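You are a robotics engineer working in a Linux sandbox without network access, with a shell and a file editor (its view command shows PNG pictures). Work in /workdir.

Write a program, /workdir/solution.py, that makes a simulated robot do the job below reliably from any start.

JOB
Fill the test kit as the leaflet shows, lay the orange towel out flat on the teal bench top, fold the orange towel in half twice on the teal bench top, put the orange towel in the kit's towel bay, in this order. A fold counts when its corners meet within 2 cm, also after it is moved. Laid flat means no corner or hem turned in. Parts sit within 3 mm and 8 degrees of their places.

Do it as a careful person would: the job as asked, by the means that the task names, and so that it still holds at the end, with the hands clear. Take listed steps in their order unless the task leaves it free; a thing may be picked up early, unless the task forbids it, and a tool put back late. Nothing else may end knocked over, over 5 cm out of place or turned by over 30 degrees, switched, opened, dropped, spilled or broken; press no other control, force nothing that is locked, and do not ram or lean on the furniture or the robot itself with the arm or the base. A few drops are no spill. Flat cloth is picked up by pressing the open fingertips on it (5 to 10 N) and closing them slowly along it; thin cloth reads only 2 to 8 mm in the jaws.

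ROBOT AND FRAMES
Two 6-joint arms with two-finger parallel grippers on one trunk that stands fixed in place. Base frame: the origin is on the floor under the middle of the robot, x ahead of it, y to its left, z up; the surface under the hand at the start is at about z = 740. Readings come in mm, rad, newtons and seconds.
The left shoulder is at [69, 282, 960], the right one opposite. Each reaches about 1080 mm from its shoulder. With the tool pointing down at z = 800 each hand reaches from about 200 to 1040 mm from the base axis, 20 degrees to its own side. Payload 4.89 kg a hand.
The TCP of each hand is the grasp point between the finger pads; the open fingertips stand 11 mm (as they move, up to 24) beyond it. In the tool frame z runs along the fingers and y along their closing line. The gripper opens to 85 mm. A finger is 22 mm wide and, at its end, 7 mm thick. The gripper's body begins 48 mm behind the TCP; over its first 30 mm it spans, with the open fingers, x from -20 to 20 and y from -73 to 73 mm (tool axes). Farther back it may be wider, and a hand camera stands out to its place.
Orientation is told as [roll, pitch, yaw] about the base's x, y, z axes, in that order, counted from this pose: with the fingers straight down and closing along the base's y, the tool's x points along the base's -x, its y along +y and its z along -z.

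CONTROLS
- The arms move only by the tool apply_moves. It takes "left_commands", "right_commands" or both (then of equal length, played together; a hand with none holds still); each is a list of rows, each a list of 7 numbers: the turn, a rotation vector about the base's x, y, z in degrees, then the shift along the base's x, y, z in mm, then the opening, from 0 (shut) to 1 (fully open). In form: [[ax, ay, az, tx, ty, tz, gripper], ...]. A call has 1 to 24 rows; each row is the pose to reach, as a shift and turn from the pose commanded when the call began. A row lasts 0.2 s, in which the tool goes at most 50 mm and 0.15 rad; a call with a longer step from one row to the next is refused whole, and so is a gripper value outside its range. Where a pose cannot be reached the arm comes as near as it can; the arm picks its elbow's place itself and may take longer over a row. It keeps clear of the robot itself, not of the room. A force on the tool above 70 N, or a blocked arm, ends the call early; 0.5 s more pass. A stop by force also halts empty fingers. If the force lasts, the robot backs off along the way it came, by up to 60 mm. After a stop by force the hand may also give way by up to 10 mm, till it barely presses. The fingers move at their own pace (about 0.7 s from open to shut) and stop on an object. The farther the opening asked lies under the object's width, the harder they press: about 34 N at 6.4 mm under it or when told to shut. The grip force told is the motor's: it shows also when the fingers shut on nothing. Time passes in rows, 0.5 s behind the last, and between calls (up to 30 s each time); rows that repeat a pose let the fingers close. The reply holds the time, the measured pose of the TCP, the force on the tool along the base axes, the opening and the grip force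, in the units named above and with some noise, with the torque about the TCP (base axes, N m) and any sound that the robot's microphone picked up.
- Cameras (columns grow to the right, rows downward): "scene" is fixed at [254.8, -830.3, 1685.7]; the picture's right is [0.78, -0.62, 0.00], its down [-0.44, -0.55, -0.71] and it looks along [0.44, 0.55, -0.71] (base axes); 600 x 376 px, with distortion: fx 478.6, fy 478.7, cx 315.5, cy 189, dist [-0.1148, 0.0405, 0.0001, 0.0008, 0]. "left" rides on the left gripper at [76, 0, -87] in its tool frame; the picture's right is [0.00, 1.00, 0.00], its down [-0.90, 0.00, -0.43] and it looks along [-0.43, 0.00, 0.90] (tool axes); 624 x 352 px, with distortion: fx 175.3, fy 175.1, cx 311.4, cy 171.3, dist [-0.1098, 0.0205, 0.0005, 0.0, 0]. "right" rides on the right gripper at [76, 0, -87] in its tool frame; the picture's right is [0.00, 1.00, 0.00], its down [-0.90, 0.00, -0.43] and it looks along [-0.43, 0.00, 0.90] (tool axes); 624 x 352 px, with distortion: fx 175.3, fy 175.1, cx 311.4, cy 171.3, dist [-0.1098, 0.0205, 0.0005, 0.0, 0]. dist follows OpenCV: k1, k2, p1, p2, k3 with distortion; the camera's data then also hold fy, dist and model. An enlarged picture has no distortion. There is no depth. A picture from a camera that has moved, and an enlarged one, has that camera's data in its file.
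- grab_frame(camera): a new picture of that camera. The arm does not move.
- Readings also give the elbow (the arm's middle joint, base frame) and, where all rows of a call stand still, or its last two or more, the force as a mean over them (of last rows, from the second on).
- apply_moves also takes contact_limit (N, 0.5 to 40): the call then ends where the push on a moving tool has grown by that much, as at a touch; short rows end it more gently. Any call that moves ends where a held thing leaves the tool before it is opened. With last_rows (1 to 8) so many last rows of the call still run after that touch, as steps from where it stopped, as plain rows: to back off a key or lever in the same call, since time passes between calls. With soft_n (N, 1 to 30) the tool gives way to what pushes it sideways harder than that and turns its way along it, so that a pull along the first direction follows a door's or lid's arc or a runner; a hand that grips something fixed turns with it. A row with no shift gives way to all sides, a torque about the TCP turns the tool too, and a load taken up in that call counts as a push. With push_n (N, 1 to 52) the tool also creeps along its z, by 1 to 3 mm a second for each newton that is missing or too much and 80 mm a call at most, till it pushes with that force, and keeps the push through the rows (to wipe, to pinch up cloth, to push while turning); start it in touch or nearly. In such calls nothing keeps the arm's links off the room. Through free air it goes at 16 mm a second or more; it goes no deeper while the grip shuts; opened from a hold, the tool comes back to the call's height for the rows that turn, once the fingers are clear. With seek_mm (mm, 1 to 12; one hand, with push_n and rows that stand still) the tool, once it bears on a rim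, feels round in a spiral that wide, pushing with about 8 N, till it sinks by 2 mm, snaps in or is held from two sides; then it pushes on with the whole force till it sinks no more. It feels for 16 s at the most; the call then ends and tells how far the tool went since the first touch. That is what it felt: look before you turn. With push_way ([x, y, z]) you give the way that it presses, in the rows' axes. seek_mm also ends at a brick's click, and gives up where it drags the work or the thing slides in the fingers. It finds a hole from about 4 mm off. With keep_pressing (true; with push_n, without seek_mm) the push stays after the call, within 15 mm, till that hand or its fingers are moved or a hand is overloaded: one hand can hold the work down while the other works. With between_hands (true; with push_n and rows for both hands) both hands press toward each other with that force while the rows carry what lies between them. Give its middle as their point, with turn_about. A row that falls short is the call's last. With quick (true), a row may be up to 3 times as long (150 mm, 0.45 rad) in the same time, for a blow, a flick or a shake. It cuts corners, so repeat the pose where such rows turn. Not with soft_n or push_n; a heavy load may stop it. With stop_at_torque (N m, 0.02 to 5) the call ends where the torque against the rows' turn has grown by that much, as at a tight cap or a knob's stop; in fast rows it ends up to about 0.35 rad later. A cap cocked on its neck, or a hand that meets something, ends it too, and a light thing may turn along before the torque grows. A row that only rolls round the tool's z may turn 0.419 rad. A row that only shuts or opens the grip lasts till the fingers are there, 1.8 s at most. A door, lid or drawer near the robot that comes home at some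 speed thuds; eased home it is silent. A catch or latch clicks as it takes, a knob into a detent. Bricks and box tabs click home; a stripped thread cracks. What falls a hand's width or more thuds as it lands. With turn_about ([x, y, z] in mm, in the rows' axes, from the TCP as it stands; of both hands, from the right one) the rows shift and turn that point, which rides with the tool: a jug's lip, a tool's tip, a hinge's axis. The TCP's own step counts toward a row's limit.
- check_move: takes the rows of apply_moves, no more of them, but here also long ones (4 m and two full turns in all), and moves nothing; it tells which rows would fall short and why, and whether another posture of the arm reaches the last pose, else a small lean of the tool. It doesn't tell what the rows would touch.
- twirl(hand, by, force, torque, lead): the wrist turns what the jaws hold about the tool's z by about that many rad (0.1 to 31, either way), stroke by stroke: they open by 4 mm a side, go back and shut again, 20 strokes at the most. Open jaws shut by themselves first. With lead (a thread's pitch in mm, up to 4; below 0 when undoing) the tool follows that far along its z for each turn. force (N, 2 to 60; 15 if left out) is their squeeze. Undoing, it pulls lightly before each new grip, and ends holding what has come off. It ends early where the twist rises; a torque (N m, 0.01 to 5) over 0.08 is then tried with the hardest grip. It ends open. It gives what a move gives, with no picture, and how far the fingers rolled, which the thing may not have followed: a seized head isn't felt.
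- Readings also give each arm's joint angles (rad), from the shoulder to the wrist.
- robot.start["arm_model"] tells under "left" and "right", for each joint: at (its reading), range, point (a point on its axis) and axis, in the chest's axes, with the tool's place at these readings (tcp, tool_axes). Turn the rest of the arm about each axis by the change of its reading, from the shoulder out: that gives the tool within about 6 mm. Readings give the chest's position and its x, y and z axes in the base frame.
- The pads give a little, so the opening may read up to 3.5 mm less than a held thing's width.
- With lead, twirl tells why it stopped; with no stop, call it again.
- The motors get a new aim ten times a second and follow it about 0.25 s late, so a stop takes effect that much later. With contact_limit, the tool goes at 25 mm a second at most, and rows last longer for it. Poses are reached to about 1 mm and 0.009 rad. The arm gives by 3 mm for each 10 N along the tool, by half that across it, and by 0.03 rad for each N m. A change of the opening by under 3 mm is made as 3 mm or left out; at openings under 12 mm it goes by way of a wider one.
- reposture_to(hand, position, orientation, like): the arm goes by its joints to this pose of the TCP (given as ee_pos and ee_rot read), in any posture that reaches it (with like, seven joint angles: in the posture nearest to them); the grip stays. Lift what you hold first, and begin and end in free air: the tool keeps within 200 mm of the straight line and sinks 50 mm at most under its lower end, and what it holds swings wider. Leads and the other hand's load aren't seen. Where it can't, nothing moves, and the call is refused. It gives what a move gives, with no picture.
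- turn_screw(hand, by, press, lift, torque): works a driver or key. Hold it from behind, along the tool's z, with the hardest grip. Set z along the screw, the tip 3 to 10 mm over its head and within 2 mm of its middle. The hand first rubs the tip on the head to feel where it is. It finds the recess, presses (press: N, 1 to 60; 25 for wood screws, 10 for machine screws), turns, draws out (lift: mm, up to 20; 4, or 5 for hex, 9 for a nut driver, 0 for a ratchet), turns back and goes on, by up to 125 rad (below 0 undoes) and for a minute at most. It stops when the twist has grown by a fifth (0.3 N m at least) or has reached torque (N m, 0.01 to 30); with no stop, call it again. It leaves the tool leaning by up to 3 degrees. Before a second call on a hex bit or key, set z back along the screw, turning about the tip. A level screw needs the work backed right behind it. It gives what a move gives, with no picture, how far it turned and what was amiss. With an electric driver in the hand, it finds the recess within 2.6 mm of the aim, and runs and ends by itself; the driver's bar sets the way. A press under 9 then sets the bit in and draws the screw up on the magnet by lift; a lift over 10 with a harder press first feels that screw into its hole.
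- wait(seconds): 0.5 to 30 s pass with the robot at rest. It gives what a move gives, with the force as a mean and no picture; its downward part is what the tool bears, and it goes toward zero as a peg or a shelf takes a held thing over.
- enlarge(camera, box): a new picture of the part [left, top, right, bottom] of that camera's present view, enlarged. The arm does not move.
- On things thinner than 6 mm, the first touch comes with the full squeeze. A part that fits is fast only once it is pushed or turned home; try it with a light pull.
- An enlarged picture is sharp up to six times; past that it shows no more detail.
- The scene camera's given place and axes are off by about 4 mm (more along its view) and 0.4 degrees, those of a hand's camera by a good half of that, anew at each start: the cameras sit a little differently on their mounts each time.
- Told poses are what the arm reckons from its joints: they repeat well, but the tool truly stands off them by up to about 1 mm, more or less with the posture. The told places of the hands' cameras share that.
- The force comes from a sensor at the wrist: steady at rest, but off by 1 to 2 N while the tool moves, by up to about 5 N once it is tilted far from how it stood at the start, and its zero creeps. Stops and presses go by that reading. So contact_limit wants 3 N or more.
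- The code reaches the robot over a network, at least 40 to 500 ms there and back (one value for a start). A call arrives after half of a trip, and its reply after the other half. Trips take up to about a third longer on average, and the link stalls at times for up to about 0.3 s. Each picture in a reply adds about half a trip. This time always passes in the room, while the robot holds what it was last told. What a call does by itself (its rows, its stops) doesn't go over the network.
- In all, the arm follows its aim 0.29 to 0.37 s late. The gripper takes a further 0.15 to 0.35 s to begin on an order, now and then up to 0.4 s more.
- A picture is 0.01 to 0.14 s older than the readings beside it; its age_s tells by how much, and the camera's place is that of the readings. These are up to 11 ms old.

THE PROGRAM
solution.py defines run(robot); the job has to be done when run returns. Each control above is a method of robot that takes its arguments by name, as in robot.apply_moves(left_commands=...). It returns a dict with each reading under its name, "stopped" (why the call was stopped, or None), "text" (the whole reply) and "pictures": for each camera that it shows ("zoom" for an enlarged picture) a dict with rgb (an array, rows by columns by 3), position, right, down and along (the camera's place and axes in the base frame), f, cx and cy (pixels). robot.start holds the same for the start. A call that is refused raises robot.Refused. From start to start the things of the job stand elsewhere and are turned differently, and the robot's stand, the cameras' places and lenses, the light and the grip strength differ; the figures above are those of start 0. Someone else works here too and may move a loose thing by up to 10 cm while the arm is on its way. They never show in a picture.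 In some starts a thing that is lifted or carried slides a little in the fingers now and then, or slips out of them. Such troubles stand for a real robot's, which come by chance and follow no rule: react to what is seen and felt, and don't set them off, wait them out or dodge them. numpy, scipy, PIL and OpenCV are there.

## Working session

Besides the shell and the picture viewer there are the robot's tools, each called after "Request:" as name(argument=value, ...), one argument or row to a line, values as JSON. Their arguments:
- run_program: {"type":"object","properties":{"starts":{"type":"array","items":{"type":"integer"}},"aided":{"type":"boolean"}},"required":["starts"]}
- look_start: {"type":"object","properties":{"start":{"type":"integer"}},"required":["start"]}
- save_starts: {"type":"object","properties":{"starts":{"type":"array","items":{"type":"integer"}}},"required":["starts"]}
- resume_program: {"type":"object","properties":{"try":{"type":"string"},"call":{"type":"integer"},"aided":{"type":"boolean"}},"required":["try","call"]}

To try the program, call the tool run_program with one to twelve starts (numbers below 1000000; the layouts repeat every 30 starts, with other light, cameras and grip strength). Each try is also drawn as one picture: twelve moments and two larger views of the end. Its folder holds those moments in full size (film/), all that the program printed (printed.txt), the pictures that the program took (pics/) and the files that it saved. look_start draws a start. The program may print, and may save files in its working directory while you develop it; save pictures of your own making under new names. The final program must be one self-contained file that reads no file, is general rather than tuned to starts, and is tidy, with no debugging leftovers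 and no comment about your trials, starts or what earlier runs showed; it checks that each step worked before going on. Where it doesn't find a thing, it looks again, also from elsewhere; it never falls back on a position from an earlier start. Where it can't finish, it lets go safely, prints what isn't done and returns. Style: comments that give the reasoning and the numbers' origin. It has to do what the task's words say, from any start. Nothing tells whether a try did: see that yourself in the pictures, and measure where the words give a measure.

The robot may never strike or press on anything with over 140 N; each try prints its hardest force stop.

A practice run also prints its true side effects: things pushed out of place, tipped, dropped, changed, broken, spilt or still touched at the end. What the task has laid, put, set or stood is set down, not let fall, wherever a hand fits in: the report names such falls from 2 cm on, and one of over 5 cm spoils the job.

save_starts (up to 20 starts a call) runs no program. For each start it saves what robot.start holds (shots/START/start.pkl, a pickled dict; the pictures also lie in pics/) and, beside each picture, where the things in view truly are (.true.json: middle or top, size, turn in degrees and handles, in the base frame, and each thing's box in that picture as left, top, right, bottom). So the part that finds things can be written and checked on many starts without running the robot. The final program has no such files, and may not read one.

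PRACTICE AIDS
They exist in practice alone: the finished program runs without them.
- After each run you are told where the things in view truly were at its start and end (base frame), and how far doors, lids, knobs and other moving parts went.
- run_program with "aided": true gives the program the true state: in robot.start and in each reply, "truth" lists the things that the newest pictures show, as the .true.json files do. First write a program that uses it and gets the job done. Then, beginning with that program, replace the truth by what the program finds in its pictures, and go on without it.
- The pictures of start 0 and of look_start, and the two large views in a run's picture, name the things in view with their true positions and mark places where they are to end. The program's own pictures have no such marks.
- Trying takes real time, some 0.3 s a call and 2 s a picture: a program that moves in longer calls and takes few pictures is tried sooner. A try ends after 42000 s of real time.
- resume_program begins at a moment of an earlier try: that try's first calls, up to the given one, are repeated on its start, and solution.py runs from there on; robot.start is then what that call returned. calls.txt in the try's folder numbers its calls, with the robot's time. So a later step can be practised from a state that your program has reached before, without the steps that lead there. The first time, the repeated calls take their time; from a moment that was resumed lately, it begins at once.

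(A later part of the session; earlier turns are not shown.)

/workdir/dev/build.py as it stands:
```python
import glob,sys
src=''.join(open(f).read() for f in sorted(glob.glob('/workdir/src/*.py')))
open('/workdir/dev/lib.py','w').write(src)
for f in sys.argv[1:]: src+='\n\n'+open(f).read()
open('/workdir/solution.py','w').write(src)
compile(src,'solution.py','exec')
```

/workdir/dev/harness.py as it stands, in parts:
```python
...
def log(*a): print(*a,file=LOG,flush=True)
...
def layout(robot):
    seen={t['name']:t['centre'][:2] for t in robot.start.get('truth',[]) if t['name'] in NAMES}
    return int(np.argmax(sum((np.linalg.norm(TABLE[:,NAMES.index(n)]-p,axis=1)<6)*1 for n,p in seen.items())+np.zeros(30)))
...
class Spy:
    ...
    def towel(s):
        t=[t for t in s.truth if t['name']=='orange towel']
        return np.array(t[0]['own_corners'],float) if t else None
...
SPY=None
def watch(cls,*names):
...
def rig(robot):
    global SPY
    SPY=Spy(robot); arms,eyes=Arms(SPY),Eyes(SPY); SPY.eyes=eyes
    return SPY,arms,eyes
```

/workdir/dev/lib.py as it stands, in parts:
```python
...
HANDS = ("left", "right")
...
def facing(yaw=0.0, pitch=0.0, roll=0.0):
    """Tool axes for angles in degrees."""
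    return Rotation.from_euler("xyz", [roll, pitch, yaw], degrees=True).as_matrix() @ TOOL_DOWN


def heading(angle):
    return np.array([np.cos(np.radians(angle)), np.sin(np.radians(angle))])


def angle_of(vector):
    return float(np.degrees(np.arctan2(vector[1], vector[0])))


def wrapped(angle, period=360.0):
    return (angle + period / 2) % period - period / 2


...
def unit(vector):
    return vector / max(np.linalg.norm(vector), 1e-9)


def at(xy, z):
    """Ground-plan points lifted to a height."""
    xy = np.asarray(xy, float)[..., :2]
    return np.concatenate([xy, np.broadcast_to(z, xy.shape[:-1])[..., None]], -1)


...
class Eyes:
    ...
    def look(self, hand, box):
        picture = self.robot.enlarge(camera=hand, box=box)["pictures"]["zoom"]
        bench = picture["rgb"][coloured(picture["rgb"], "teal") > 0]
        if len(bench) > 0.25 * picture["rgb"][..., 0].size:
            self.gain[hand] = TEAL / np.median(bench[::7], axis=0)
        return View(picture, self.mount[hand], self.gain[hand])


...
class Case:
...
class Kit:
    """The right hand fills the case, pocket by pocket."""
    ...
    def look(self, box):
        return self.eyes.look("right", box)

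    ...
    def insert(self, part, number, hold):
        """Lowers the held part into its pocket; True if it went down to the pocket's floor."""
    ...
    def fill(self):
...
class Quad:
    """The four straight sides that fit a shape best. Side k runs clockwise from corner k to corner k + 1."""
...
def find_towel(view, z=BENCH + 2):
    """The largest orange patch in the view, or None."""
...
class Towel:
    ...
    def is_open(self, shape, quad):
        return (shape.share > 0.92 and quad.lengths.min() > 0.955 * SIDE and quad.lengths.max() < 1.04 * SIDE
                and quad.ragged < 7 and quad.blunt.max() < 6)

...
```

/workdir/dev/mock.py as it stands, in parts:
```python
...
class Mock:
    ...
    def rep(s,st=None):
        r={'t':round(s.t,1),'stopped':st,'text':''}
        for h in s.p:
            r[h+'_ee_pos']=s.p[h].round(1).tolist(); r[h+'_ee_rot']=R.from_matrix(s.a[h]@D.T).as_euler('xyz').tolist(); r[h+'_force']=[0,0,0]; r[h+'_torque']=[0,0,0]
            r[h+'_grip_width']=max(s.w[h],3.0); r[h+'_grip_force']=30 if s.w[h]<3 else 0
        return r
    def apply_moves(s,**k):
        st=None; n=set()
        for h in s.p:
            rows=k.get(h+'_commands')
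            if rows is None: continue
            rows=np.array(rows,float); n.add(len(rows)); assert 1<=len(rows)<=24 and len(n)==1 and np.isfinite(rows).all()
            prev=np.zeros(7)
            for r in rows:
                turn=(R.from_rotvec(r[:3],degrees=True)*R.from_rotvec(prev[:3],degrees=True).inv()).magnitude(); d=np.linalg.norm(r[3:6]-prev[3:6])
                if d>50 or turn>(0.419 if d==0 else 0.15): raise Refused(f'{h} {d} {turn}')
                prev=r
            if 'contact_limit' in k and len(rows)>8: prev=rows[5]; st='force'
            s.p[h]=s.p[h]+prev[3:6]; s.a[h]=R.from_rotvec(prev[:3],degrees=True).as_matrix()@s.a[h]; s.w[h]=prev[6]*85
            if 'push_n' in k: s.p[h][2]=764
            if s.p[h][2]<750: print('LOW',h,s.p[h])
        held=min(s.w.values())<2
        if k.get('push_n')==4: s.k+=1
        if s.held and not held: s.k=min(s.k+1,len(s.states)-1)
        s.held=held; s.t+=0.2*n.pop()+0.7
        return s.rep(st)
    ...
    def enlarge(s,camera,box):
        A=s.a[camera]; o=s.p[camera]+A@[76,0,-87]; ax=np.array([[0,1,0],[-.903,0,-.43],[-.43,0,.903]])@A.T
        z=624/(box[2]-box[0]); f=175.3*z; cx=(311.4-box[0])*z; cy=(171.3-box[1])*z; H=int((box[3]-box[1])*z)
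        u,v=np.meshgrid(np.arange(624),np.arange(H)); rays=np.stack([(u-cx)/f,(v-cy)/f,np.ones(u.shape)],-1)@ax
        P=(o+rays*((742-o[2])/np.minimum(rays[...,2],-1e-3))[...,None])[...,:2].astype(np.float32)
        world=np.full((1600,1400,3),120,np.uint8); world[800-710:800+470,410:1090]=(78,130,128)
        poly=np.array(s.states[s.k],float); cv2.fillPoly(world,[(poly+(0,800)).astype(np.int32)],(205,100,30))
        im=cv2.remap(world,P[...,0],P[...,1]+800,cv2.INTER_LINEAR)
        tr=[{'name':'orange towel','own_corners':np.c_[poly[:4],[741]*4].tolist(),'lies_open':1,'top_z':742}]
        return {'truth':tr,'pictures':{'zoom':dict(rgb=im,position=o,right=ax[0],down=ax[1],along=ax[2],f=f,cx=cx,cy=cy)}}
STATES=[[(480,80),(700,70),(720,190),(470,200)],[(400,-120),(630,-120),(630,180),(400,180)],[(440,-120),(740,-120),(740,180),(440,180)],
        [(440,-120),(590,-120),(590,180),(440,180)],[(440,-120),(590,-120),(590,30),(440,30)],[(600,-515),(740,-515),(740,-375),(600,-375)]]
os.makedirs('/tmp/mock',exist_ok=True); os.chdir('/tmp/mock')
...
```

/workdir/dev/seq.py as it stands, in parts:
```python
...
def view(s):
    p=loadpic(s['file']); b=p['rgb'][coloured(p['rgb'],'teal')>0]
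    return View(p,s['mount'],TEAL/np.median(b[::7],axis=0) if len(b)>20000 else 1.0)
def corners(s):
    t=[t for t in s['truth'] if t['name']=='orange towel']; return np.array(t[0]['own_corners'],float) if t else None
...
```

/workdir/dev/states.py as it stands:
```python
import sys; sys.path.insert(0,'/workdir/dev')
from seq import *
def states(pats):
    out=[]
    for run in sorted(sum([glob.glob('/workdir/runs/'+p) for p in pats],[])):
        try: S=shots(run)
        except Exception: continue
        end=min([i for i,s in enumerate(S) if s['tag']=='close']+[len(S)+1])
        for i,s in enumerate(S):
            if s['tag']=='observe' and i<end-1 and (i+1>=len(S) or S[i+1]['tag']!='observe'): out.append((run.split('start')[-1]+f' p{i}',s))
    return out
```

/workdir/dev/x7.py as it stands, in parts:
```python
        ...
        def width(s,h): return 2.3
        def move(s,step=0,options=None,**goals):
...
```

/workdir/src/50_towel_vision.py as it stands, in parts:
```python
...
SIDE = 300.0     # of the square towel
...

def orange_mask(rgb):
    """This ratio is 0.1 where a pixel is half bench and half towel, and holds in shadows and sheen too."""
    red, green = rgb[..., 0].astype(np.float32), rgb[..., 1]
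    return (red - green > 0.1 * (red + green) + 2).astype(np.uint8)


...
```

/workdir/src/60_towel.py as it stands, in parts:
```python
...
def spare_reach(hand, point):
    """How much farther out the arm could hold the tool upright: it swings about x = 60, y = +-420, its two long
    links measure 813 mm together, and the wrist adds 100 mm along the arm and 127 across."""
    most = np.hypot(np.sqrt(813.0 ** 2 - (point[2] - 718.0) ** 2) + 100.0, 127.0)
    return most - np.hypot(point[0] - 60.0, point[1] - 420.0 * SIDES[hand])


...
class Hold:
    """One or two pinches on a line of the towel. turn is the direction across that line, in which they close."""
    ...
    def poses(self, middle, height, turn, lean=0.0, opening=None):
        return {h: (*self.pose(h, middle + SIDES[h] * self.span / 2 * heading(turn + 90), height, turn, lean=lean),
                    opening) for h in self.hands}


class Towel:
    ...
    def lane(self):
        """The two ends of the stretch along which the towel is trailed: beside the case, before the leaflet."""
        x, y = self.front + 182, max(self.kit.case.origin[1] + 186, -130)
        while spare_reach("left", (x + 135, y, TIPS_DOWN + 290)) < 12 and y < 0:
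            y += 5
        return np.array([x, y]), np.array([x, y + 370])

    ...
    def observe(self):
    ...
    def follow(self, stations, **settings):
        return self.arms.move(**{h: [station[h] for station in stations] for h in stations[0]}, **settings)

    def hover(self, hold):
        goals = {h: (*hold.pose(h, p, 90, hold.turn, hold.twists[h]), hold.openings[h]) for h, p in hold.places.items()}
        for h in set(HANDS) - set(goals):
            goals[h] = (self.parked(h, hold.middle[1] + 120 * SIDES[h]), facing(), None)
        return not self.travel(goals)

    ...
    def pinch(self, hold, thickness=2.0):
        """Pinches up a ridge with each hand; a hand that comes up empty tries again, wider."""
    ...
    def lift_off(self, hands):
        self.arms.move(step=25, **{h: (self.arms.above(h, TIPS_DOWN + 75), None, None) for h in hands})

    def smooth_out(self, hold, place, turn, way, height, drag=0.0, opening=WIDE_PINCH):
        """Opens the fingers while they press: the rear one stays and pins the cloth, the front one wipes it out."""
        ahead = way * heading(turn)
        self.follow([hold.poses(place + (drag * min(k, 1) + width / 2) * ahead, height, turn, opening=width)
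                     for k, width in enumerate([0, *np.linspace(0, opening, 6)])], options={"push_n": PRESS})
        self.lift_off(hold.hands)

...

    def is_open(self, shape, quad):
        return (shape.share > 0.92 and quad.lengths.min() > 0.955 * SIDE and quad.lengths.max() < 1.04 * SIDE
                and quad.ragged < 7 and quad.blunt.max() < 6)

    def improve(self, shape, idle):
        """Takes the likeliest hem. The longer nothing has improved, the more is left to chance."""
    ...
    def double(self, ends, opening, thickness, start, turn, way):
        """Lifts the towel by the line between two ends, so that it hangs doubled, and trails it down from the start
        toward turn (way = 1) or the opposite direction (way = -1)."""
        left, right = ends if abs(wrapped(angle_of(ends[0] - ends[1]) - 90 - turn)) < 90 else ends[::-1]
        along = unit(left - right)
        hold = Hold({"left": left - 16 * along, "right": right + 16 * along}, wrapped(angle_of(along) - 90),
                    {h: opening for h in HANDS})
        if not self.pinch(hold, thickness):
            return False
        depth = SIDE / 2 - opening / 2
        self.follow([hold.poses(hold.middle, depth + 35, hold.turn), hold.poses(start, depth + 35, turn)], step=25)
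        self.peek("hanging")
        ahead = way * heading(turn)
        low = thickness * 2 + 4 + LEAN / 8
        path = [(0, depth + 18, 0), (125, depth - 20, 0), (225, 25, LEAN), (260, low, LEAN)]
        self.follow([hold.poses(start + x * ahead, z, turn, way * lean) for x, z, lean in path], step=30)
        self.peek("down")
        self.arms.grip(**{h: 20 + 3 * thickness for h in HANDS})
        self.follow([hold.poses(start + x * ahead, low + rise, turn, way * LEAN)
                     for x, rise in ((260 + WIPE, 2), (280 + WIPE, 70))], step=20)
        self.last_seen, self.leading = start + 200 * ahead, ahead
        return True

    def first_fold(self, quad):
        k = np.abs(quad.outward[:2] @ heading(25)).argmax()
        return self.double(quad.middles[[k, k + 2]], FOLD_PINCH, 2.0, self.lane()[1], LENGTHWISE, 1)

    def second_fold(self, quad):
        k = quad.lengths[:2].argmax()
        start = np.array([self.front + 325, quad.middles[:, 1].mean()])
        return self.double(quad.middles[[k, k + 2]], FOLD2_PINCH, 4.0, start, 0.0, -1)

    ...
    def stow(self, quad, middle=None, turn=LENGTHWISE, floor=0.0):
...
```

View /workdir/out/a.png

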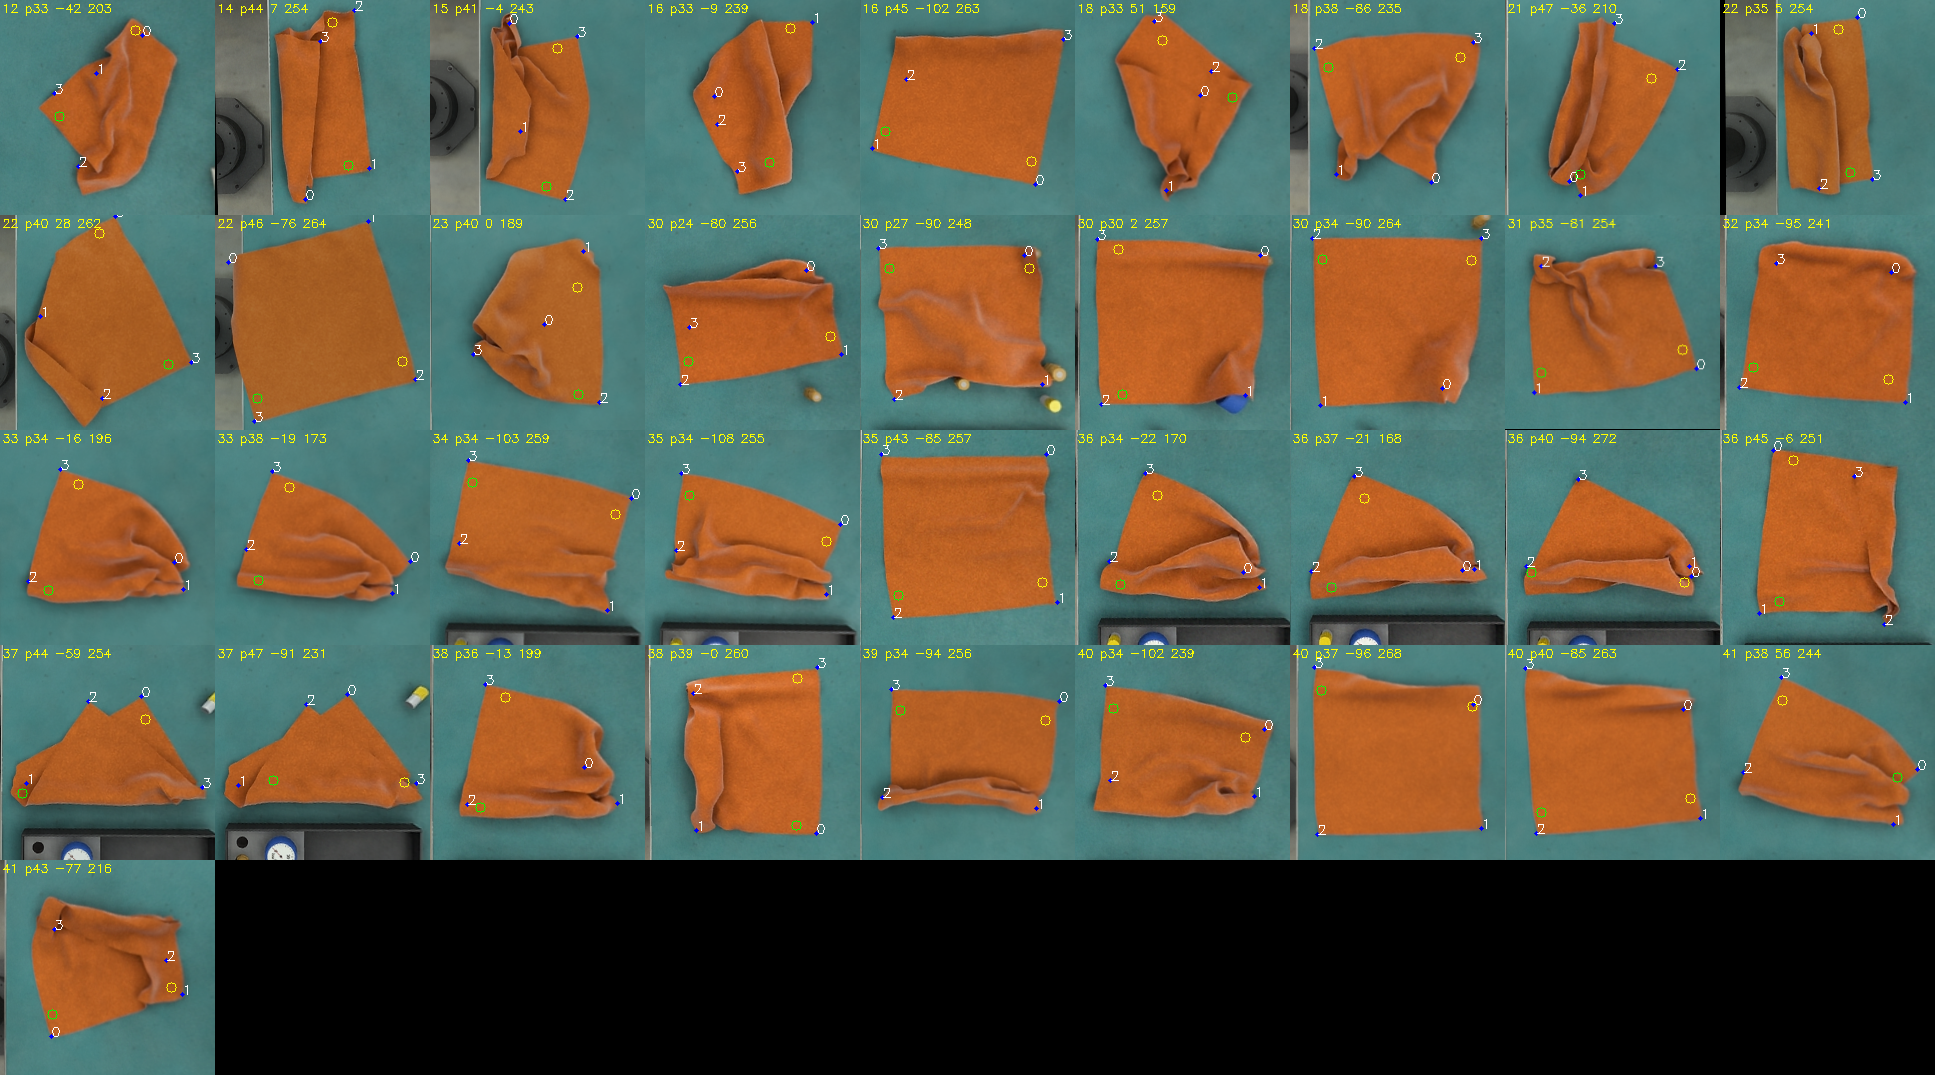

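```bash
cd /workdir && cat > /tmp/r.py <<'E'
import sys; sys.path.insert(0,'/workdir/dev')
from states import *
class K: case=Case((0,0),0)
for name,s in states(sys.argv[1:]):
    sh=find_towel(view(s))
    if sh is None or sh.share<0.88: continue
    q=Quad(sh); t=[t for t in s['truth'] if t['name']=='orange towel'][0]; C=corners(s)
    print(name,Towel(None,None,K).is_open(sh,q),round(sh.share,3),q.lengths.round(),q.blunt.round(1),round(float(q.ragged),1),'cre',int((sh.creases*sh.mask).sum()),'| true',t['lies_open'],t['top_z'],np.linalg.norm((C-np.roll(C,1,0))[:,:2],axis=1).round(),C[:,2]-740)
E
python3 /tmp/r.py '017_*'
```

```text
30 p30 False 0.892 [306. 261. 270. 303.] [11.   5.2  4.3  8.2] 8.8 cre 3427 | true 0.91 796.0 [290. 247. 255. 291.] [16. 30.  1.  2.]
30 p34 False 0.911 [286. 259. 297. 309.] [10.5 13.5  4.9  5.4] 12.3 cre 684 | true 0.94 801.0 [274. 217. 296. 298.] [9. 1. 1. 3.]
31 p39 True 0.961 [289. 292. 298. 293.] [0.2 1.  1.7 3.2] 2.2 cre 12 | true 1.0 746.0 [294. 295. 295. 296.] [1. 1. 6. 1.]
32 p37 False 0.927 [293. 285. 293. 289.] [27.1  3.6  9.4  9.5] 26.6 cre 0 | true 0.97 761.0 [259. 268. 290. 254.] [5. 2. 1. 1.]
32 p40 False 0.932 [295. 287. 291. 292.] [27.8  5.  10.7  7.8] 28.1 cre 50 | true 0.98 760.0 [260. 268. 290. 254.] [5. 1. 1. 1.]
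32 p44 False 0.949 [294. 297. 294. 286.] [27.3  4.9  1.6  2. ] 27.2 cre 31 | true 0.98 748.0 [260. 296. 293. 255.] [5. 1. 3. 1.]
34 p37 False 0.945 [291. 289. 288. 298.] [7.7 0.2 8.6 2.9] 4.6 cre 304 | true 0.99 752.0 [292. 292. 291. 284.] [1. 1. 1. 1.]
34 p40 False 0.942 [294. 289. 291. 289.] [ 0.7  5.9  0.6 10.2] 5.4 cre 112 | true 0.99 749.0 [292. 289. 292. 286.] [1. 1. 1. 1.]
34 p44 True 0.948 [291. 292. 291. 291.] [2.1 0.6 4.5 1.4] 3.5 cre 8 | true 0.99 748.0 [294. 292. 297. 291.] [1. 1. 1. 2.]
35 p37 False 0.928 [297. 286. 287. 285.] [4.3 3.5 0.7 9.3] 7.6 cre 22 | true 0.99 749.0 [294. 287. 285. 287.] [1. 1. 1. 2.]
35 p40 False 0.924 [294. 288. 288. 281.] [2.2 4.8 1.5 9.1] 7.3 cre 39 | true 0.97 749.0 [291. 289. 287. 286.] [1. 1. 1. 1.]
35 p43 False 0.884 [262. 293. 287. 284.] [ 1.1  0.9 11.8  1.7] 9.7 cre 2272 | true 0.94 758.0 [291. 263. 290. 288.] [1. 1. 1. 1.]
35 p47 True 0.96 [290. 291. 297. 293.] [0.9 2.5 2.9 4.2] 3.3 cre 0 | true 0.99 747.0 [292. 292. 294. 295.] [1. 1. 1. 2.]
38 p42 False 0.943 [290. 289. 293. 289.] [1.1 9.  4.4 0.2] 5.9 cre 312 | true 1.0 753.0 [293. 290. 290. 286.] [1. 6. 3. 2.]
38 p46 True 0.948 [288. 292. 294. 289.] [1.1 1.1 1.2 0.3] 3.0 cre 39 | true 1.0 746.0 [296. 292. 294. 295.] [1. 5. 1. 2.]
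39 p37 False 0.942 [298. 288. 286. 290.] [2.6 7.7 0.6 3. ] 5.2 cre 46 | true 0.98 748.0 [296. 286. 289. 291.] [1. 1. 1. 1.]
39 p40 False 0.946 [298. 289. 290. 287.] [2.1 6.6 1.5 2.5] 4.1 cre 5 | true 0.97 752.0 [295. 289. 291. 287.] [1. 2. 1. 2.]
39 p44 True 0.966 [294. 291. 292. 298.] [4.  0.6 2.4 2.4] 2.3 cre 7 | true 1.0 748.0 [296. 297. 291. 293.] [1. 3. 1. 1.]
40 p44 True 0.952 [291. 291. 293. 292.] [0.8 3.7 4.  0.9] 3.9 cre 15 | true 0.99 746.0 [296. 294. 291. 291.] [1. 1. 3. 2.]
```

```bash
cd /workdir && for s in 31 34 35 38 39 40; do echo == $s $(grep -m1 variant runs/017_start$s/log.txt | cut -c1-26); awk '/^FLAT/{exit} {print}' runs/017_start$s/log.txt | grep -E '^(share|spread \(|wipe_corner [A-Z])|contact_limit=3 L.*R|push_n=8 L' | sed -E 's/^share ([0-9.]+) sides (\[[^]]*\]) blunt (\[[^]]*\]).*/   \1 \2 \3/; s/^spread \((.*)\}, (-?[0-9]+), .*\) (\[.*\])/spread turn \2 out \3/; s/.*push_n=8 .* (w[0-9.]+) R.* (w[0-9.]+).*/  \1 \2/; s/.*contact_limit=3 L\[([0-9.]+),.* R\[([0-9.]+),.*/  span \1-\2/' | tail -n +2 | tr '\n' ' ' | sed 's/spread/\n/g'; echo; done
```

```text
== 31 variant 9 (18, 0, 22) 7 le

 turn -5 out [-1.0, 0.2]    w6.8 w4.8   span 584.2-388.3    0.682 [246. 306. 231. 222.] [ 6.9 19.7 11.4  7.5] 
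 turn -81 out [0.2, -1.0]    w2.4 w2.4   span 622.8-354.6    0.954 [289. 295. 294. 292.] [0.6 6.4 1.7 6.3] wipe_corner Quad 1  wipe_corner Quad 3     0.961 [289. 292. 298. 293.] [0.2 1.  1.7 3.2] 
== 34 variant 8 (10, 18, 14) 7 l

 turn -58 out [0.6, -0.8]    w7.2 w2.3   span 576.5-297.2    0.673 [295. 218. 276. 205.] [4.7 9.4 4.1 4.9] 
 turn -103 out [0.2, 1.0]    w2.3 w2.7   span 569.9-302.8    0.945 [291. 289. 288. 298.] [7.7 0.2 8.6 2.9] 
 turn -88 out [-0.0, 1.0]    w2.3 w2.7   span 571.7-300.4    0.942 [294. 289. 291. 289.] [ 0.7  5.9  0.6 10.2] 
 turn -89 out [-0.0, 1.0]    w2.3 w2.3   span 571.6-300.0    0.945 [290. 290. 294. 290.] [ 1.6  2.7  0.3 10.4] wipe_corner Quad 3     0.948 [291. 292. 291. 291.] [2.1 0.6 4.5 1.4] 
== 35 variant 0 (18, 0, 22) 4 le

 turn -106 out [-0.2, -1.0]    w12.0 w2.4   span 719.8-452.5    0.547 [292. 155. 265. 204.] [14.1  9.6  8.6  4.8] 
 turn -108 out [0.3, 1.0]    w2.9 w2.9   span 725.1-454.8    0.928 [297. 286. 287. 285.] [4.3 3.5 0.7 9.3] 
 turn -93 out [0.1, 1.0]    w7.2 w2.4   span 720.3-449.9    0.924 [294. 288. 288. 281.] [2.2 4.8 1.5 9.1] 
 turn -92 out [0.0, 1.0]    w2.9 w2.4   span 719.7-449.4    0.884 [262. 293. 287. 284.] [ 1.1  0.9 11.8  1.7] 
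 turn -85 out [0.1, -1.0]    w2.4 w2.4   span 720.3-453.8    0.951 [291. 292. 298. 286.] [0.5 2.6 4.1 6.3] wipe_corner Quad 3     0.96 [290. 291. 297. 293.] [0.9 2.5 2.9 4.2] 
== 38 variant 9 (18, 0, 22) 7 le

 turn -81 out [0.1, -1.0]    w11.5 w5.2   span 715.3-459.9    0.551 [192. 187. 286. 245.] [ 5.8  9.4 16.1  8.6] 
 turn -13 out [-1.0, 0.2]    w2.3 w8.0   span 693.0-483.5    0.716 [297. 219. 260. 247.] [ 5.5 11.7  6.7 14.5] 
 turn 0 out [1.0, -0.0]    w4.8 w2.3   span 721.9-453.7    0.943 [290. 289. 293. 289.] [1.1 9.  4.4 0.2] 
 turn -91 out [-0.0, -1.0]    w2.3 w2.3   span 722.6-454.4    0.952 [291. 293. 292. 291.] [1.4 9.2 1.2 1.1] wipe_corner Quad 1     0.948 [288. 292. 294. 289.] [1.1 1.1 1.2 0.3] 
== 39 variant 3 (18, 0, 22) 4 le

 turn -99 out [-0.1, -1.0]    w1.9 w2.7   span 720.2-451.2    0.635 [298. 201. 272. 197.] [ 4.1 13.7  5.6  9. ] 
 turn -94 out [0.1, 1.0]    w2.3 w2.3   span 718.7-453.0    0.942 [298. 288. 286. 290.] [2.6 7.7 0.6 3. ] 
 turn -90 out [-0.0, -1.0]    w2.3 w2.3   span 721.2-452.1    0.946 [298. 289. 290. 287.] [2.1 6.6 1.5 2.5] 
 turn -90 out [0.0, 1.0]    w2.3 w2.3   span 721.3-453.0    0.948 [296. 288. 291. 290.] [2.1 6.5 0.7 2.6] wipe_corner Quad 1     0.966 [294. 291. 292. 298.] [4.  0.6 2.4 2.4] 
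== 40 variant 9 (18, 0, 22) 7 le

 turn -90 out [-0.0, -1.0]    w4.4 w2.9   span 716.6-464.1    0.633 [305. 172. 264. 236.] [10.4  7.9 11.1  8.2] 
 turn -99 out [0.2, 1.0]    w2.4 w2.4   span 729.0-447.4    0.874 [240. 289. 293. 297.] [0.8 1.5 7.6 5.8] 
 turn -96 out [0.1, 1.0]    w3.5 w2.4   span 727.5-452.3    0.837 [226. 291. 287. 294.] [3.  0.5 8.7 5.3] 
 turn -85 out [0.1, -1.0]    w2.4 w2.0   span 721.0-458.9    0.951 [287. 290. 294. 298.] [6.9 1.9 3.1 1.3] wipe_corner Quad 0     0.952 [291. 291. 293. 292.] [0.8 3.7 4.  0.9] 
```

```bash
cd /workdir && python3 - <<'E'
s=open('src/60_towel.py').read()
s=s.replace('''    def is_open(self, shape, quad):
        return (shape.share > 0.92 and quad.lengths.min() > 0.955 * SIDE and quad.lengths.max() < 1.04 * SIDE
                and quad.ragged < 7 and quad.blunt.max() < 6)
''','''    def wipe_corner(self, quad, k):
        outward = unit(quad.outward[k - 1] + quad.outward[k])
        place = quad.corners[k] - 36 * outward
        hand = max(HANDS, key=lambda h: spare_reach(h, at(place, 900)))
        hold = Hold({hand: place}, wrapped(angle_of(outward) + 90, 180) - 90, {hand: 0.0})
        if self.hover(hold):
            self.follow([hold.poses(place, 5, hold.turn)])
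            self.smooth_out(hold, place, hold.turn, np.sign(outward @ heading(hold.turn)), 5, opening=50)
''')
s=s.replace('''        if not self.pinch(hold, thickness):
            return False
''','''        if not self.pinch(hold, thickness):
            return False
        open_side = max(HANDS, key=lambda h: -hold.places[h] @ self.leading)
        if thickness > 2 and self.arms.width(open_side) < 4.5:
            self.follow([hold.poses(hold.middle, 7, hold.turn)])
            self.follow([hold.poses(hold.middle, 7, hold.turn, opening=width) for width in np.linspace(0, opening, 8)],
                        options={"push_n": PRESS})
            self.lift_off(HANDS)
            return False
''')
s=s.replace("def second_fold(self, quad):","def second_fold(self, quad, opening):").replace("FOLD2_PINCH","opening")
open('src/60_towel.py','w').write(s)
s=open('src/50_towel_vision.py').read()
s=s.replace('''

def orange_mask''','''
    def measures(self, length, breadth, slack):
        """Whether it is a neat rectangle of that size. Laid-out cloth is up to 4 % shorter than taut cloth."""
        wanted = np.roll([length, breadth] * 2, self.lengths[:2].argmax())
        return (np.all(self.lengths > 0.96 * wanted - slack) and np.all(self.lengths < wanted + 3 + slack)
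                and self.ragged < 4 + slack)


def orange_mask''')
open('src/50_towel_vision.py','w').write(s)
E
cat > dev/x8.py <<'E'
def run(robot):
    global TOUCH,PRESS,LEAN,WIPE,FOLD_PINCH,GRASP,RELEASE
    spy,arms,eyes=rig(robot); L=layout(robot); v=L%12
    watch(Towel,'observe','spread','drag','pinch','set_down','wipe_corner','first_fold','second_fold','gather','stow')
    watch(Kit,'calibrate','survey','approach','take','aim_at_pocket','insert','is_seated')
    def peek(self,tag):
        if SPY.tag!='stow': return
        old=spy.tag; spy.tag='peek '+tag; eyes.look('right',[162,40,462,250]); spy.tag=old
    Towel.peek=peek
    TOUCH=(18,0,22); PRESS=6; LEAN,WIPE=0,40; FOLD_PINCH=[50.,70.][v%2]
    GS=[(34,-7,4),(53,-7,3),(53,5,0),(24,-10,8),(72,5,0),(34,-7,8)]; RS=[(0,0,1),(-25,8,0),(25,0,0)]
    log('variant',v,'fold',FOLD_PINCH)
    def see():
        sh=T.observe(); q=Quad(sh)
        log('share',round(sh.share,3),'sides',q.lengths.round(),'blunt',q.blunt.round(1),'ragged',round(float(q.ragged),1),'front',round(T.front))
        return sh,q
    def gap():
        C=spy.towel(); return round(float(max(np.linalg.norm(a-b) for a in C for b in C)))
    hist=[]
    try:
        arms.move(left=(np.array([480,470,1080.]),facing(),None))
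        kit=Kit(arms,eyes)
        try: kit.fill()
        except Unfinished as e: print('KIT',e)
        T=Towel(arms,eyes,kit); best=0; idle=0; n=0; wipes=0; folds=0; tries=0
        while True:
            sh,q=see(); hist.append(round(float(sh.share),2))
            if folds==2 and q.measures(150,150,9): break
            if spy.t>640 or n==7: print(v,'gave up',*hist); return
            if folds==1 and q.measures(300,150,7) and tries<3:
                folds+=T.second_fold(q,[70.,76.,62.][tries]); tries+=1; hist.append('F2'); continue
            folds=tries=0
            if sh.share>0.92 and q.measures(300,300,3) and q.blunt.max()<(5 if wipes<2 else 7):
                folds+=T.first_fold(q); hist.append('F1'); best=0
            elif sh.share>0.91 and q.measures(300,300,9) and 5<=q.blunt.max()<16 and wipes<2:
                wipes+=1; hist.append('W')
                for k in np.flatnonzero(q.blunt>=5): T.wipe_corner(q,k)
            else:
                idle=0 if sh.share>best+0.03 else idle+1; best=max(best,sh.share)
                T.improve(sh,min(idle,3)); n+=1; wipes=0
        print(v,*hist,'gap',gap())
        for t in range(3):
            GRASP=GS[(v+t*(1+v//6))%6]; RELEASE=RS[(v//6+v//2+t)%3]; log('trial',t,GRASP,RELEASE)
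            last=t==2 or spy.t>600
            ok=T.stow(q) if last else T.stow(q,T.lane()[0]+(20,90))
            sh,q=see(); spy.tag='close'; eyes.look('right',[237,40,387,150])
            print(GRASP,RELEASE,ok,q.lengths.round().astype(int).tolist(),gap())
            if last or gap()>30 or not q.measures(150,150,35): break
    except Exception: log(traceback.format_exc()); print('ERR',*hist)
E
python3 dev/build.py dev/harness.py dev/x8.py && sed -i "s/if k.get('push_n')==4: s.k+=1/pass/; s/r\[h+'_grip_width'\]=max(s.w\[h\],3.0)/r[h+'_grip_width']=max(s.w[h],6.0)/" dev/mock.py && python3 - <<'E'
s=open('/workdir/dev/mock.py').read()
s=s.replace("[(440,-120),(590,-120),(590,180),(440,180)],[(440,-120),(590,-120),(590,30),(440,30)],","[(440,0),(740,0),(740,150),(440,150)],[(440,0),(590,0),(590,150),(440,150)],[(540,-120),(690,-120),(690,30),(540,30)],[(540,-120),(690,-120),(690,30),(540,30)],")
s=s.replace("np.c_[poly[:4],[741]*4]","np.c_[poly[[0]*4],[741]*4]")
open('/workdir/dev/mock.py','w').write(s)
E
python3 dev/mock.py 3 9; awk '/^trial 0/,/^trial 1/' /tmp/mock/log.txt | cut -c1-150; cat dev/x7.py | head -50
```

```text
0 0.32 0.77 1.0 F1 0.5 F2 0.25 gap 0
(34, -7, 4) (0, 0, 1) True [150, 150, 150, 150] 0
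(53, -7, 3) (-25, 8, 0) True [150, 150, 150, 150] 0
(53, 5, 0) (25, 0, 0) True [140, 139, 140, 139] 0
mock time 169 state 7
0 0.32 0.77 1.0 F1 0.5 F2 0.25 gap 0
(34, -7, 4) (0, 0, 1) True [150, 150, 150, 150] 0
(53, -7, 3) (-25, 8, 0) True [150, 150, 150, 150] 0
(53, 5, 0) (25, 0, 0) True [140, 139, 140, 139] 0
mock time 169 state 7
trial 0 (34, -7, 4) (0, 0, 1)
stow Quad [612.4, 5.0] 
gather Quad 
  #48 t108.3 r1 n14 L[450.0, 524.9, 1050.0] F[0, 0, 0] w85.0 R[453.8, 74.9, 854.0] F[0, 0, 0] w41.0  
  #49 t109.4 r1 n2 R[452.2, 74.9, 773.0] F[0, 0, 0] w41.0  
  #50 t112.1 r1 n10 push_n=8 R[472.7, 74.9, 764.0] F[0, 0, 0] w6.0  
  #51 t113.4 r1 n3 R[466.4, 74.9, 790.0] F[0, 0, 0] w6.0  
gather -> ({'right': [453.9, 74.9]}, -180, {'right': 0.0}, {'right': 41})
  #52 t115.3 r1 n6 R[413.9, 74.9, 927.0] F[0, 0, 0] w6.0  
  #53 pic5 right [[440, 0, 741], [440, 0, 741], [440, 0, 741], [440, 0, 741]] open 1 top 742
  #54 t120.8 r1 n24 R[612.4, -23.5, 783.5] F[0, 0, 0] w6.0  
  #55 t121.7 r1 n1 R[612.4, -36.0, 771.0] F[0, 0, 0] w6.0  
  #56 pic6 right [[440, 0, 741], [440, 0, 741], [440, 0, 741], [440, 0, 741]] open 1 top 742
  #57 t123.8 r1 n7 push_n=6 R[612.4, -53.0, 764.0] F[0, 0, 0] w44.00000000000001  
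  #58 t125.3 r1 n4 R[612.4, -53.0, 839.0] F[0, 0, 0] w44.00000000000001  
stow -> True
observe 
  #59 t127.6 r1 n8 L[450.0, 335.0, 1050.0] F[0, 0, 0] w85.0 R[627.3, 5.0, 1080.0] F[0, 0, 0] w85.0  
  #60 pic7 right [[540, -120, 741], [540, -120, 741], [540, -120, 741], [540, -120, 741]] open 1 top 742
observe -> Shape
share 0.253 sides [150. 150. 150. 150.] blunt [1.1 1.1 1.1 1.1] ragged 0.0 front 410
  #61 pic8 right [[540, -120, 741], [540, -120, 741], [540, -120, 741], [540, -120, 741]] open 1 top 742
trial 1 (53, -7, 3) (-25, 8, 0)
def run(robot):
    global TOUCH,PRESS,LEAN,WIPE,FOLD_PINCH,FOLD2_PINCH,STOW
    TOUCH=(0,30,6); PRESS=4; LEAN,WIPE=25,10; FOLD_PINCH=50; FOLD2_PINCH=54; STOW=(37.5,54)
    spy,real,eyes=rig(robot)
    real.move(left=(np.array([450,330,1050.]),facing(),None),right=(np.array([570,0,1080.]),facing(),None))
    class Fake(Arms):
        def __init__(s): s.aim=dict(real.aim); s.opening=dict(real.opening); s.rows=[]; s.limit=999
        def position(s,h): return s.aim[h][0]
        def axes(s,h): return s.aim[h][1]
        def width(s,h): return 2.3
        def move(s,step=0,options=None,**goals):
            goals={h:g if isinstance(g,list) else [g] for h,g in goals.items()}
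            for leg in zip(*goals.values()):
                old=dict(s.aim)
                for h,g in zip(goals,leg): s.aim[h]=tuple(o if n is None else n for o,n in zip(s.aim[h],g))
                if options and 'contact_limit' in options:
                    if np.linalg.norm(s.aim['left'][0]-s.aim['right'][0])>s.limit: break
                    continue
                if not s.rows or max(np.linalg.norm(s.aim[h][0]-s.rows[-1][h][0]) for h in HANDS)>19: s.rows.append(dict(s.aim))
    def check(name,T):
        rows=T.arms.rows[:24]
        cmd={h+'_commands':[[*Rotation.from_matrix(r[h][1]@real.aim[h][1].T).as_rotvec(degrees=True).tolist(),*(r[h][0]-real.aim[h][0]).tolist(),0.3] for r in rows] for h in HANDS}
        try: t=robot.check_move(**cmd)['text']
        except robot.Refused as e: t='REF '+str(e)
        if 'every row' not in t:
            print(name,t[:110],len(rows)); log(name,t); log([(i+1,[r[h][0].round().tolist() for h in HANDS]) for i,r in enumerate(rows)])
    Towel.peek=lambda s,t:None
    for bx,by in ((750,30),(600,30),(600,-120),(750,-120)):
        class K: case=Case((bx-213.5,by-325),0)
        def fresh(limit=999):
            T=Towel(Fake(),None,K); T.front=bx-345; T.arms.limit=limit; return T
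        f=bx-345
        def hold(mid,turn,span): return Hold({h:np.array(mid)+SIDES[h]*span/2*heading(turn+90) for h in HANDS},turn,{h:60 for h in HANDS})
        for mid,turn,span,limit in (((f+180,by+250),-100,170,200),((f+180,by+250),-116,150,160),((f+180,by+320),-90,195,270),((f+180,280),-90,268,268),((f+180,-100),-90,268,268),((f+90,100),0,268,268),((f+200,100),60,268,268),((f+200,200),45,160,268)):
            for way in (1,-1):
                H=hold(mid,turn,span)
                if H.room()<10: log('no room',bx,by,mid,turn); continue
                T=fresh(limit); T.spread(H,way*heading(turn)); post=at(T.last_seen+(15,0),1080); T.travel({h:(post if h=='right' else T.parked(h,post[1]),facing(),85) for h in HANDS}); check(f'{bx,by} spread {mid} {turn} {span} {way}',T)
        class Q:
            def __init__(q,c,w,h,a=0):
                q.outward=np.array([heading(a-90*k) for k in range(4)]); q.middles=np.array(c)+q.outward*np.array([w,h,w,h])[:,None]/2; q.lengths=np.array([h,w,h,w])
        for y in (-10,180):
            for a in (0,20,-20):
                T=fresh(); T.first_fold(Q((f+182,y),300,300,a)); check(f'{bx,by} fold1 {y} {a}',T)
        y=T.last_seen[1]
        T=fresh(); T.second_fold(Q((f+182,y),300,150)); check(f'{bx,by} fold2',T); c=T.last_seen
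        T=fresh(); T.crease=np.array([-1.,0]); T.stow(Q(c,150,150)); check(f'{bx,by} stow',T)
    print('done')
```

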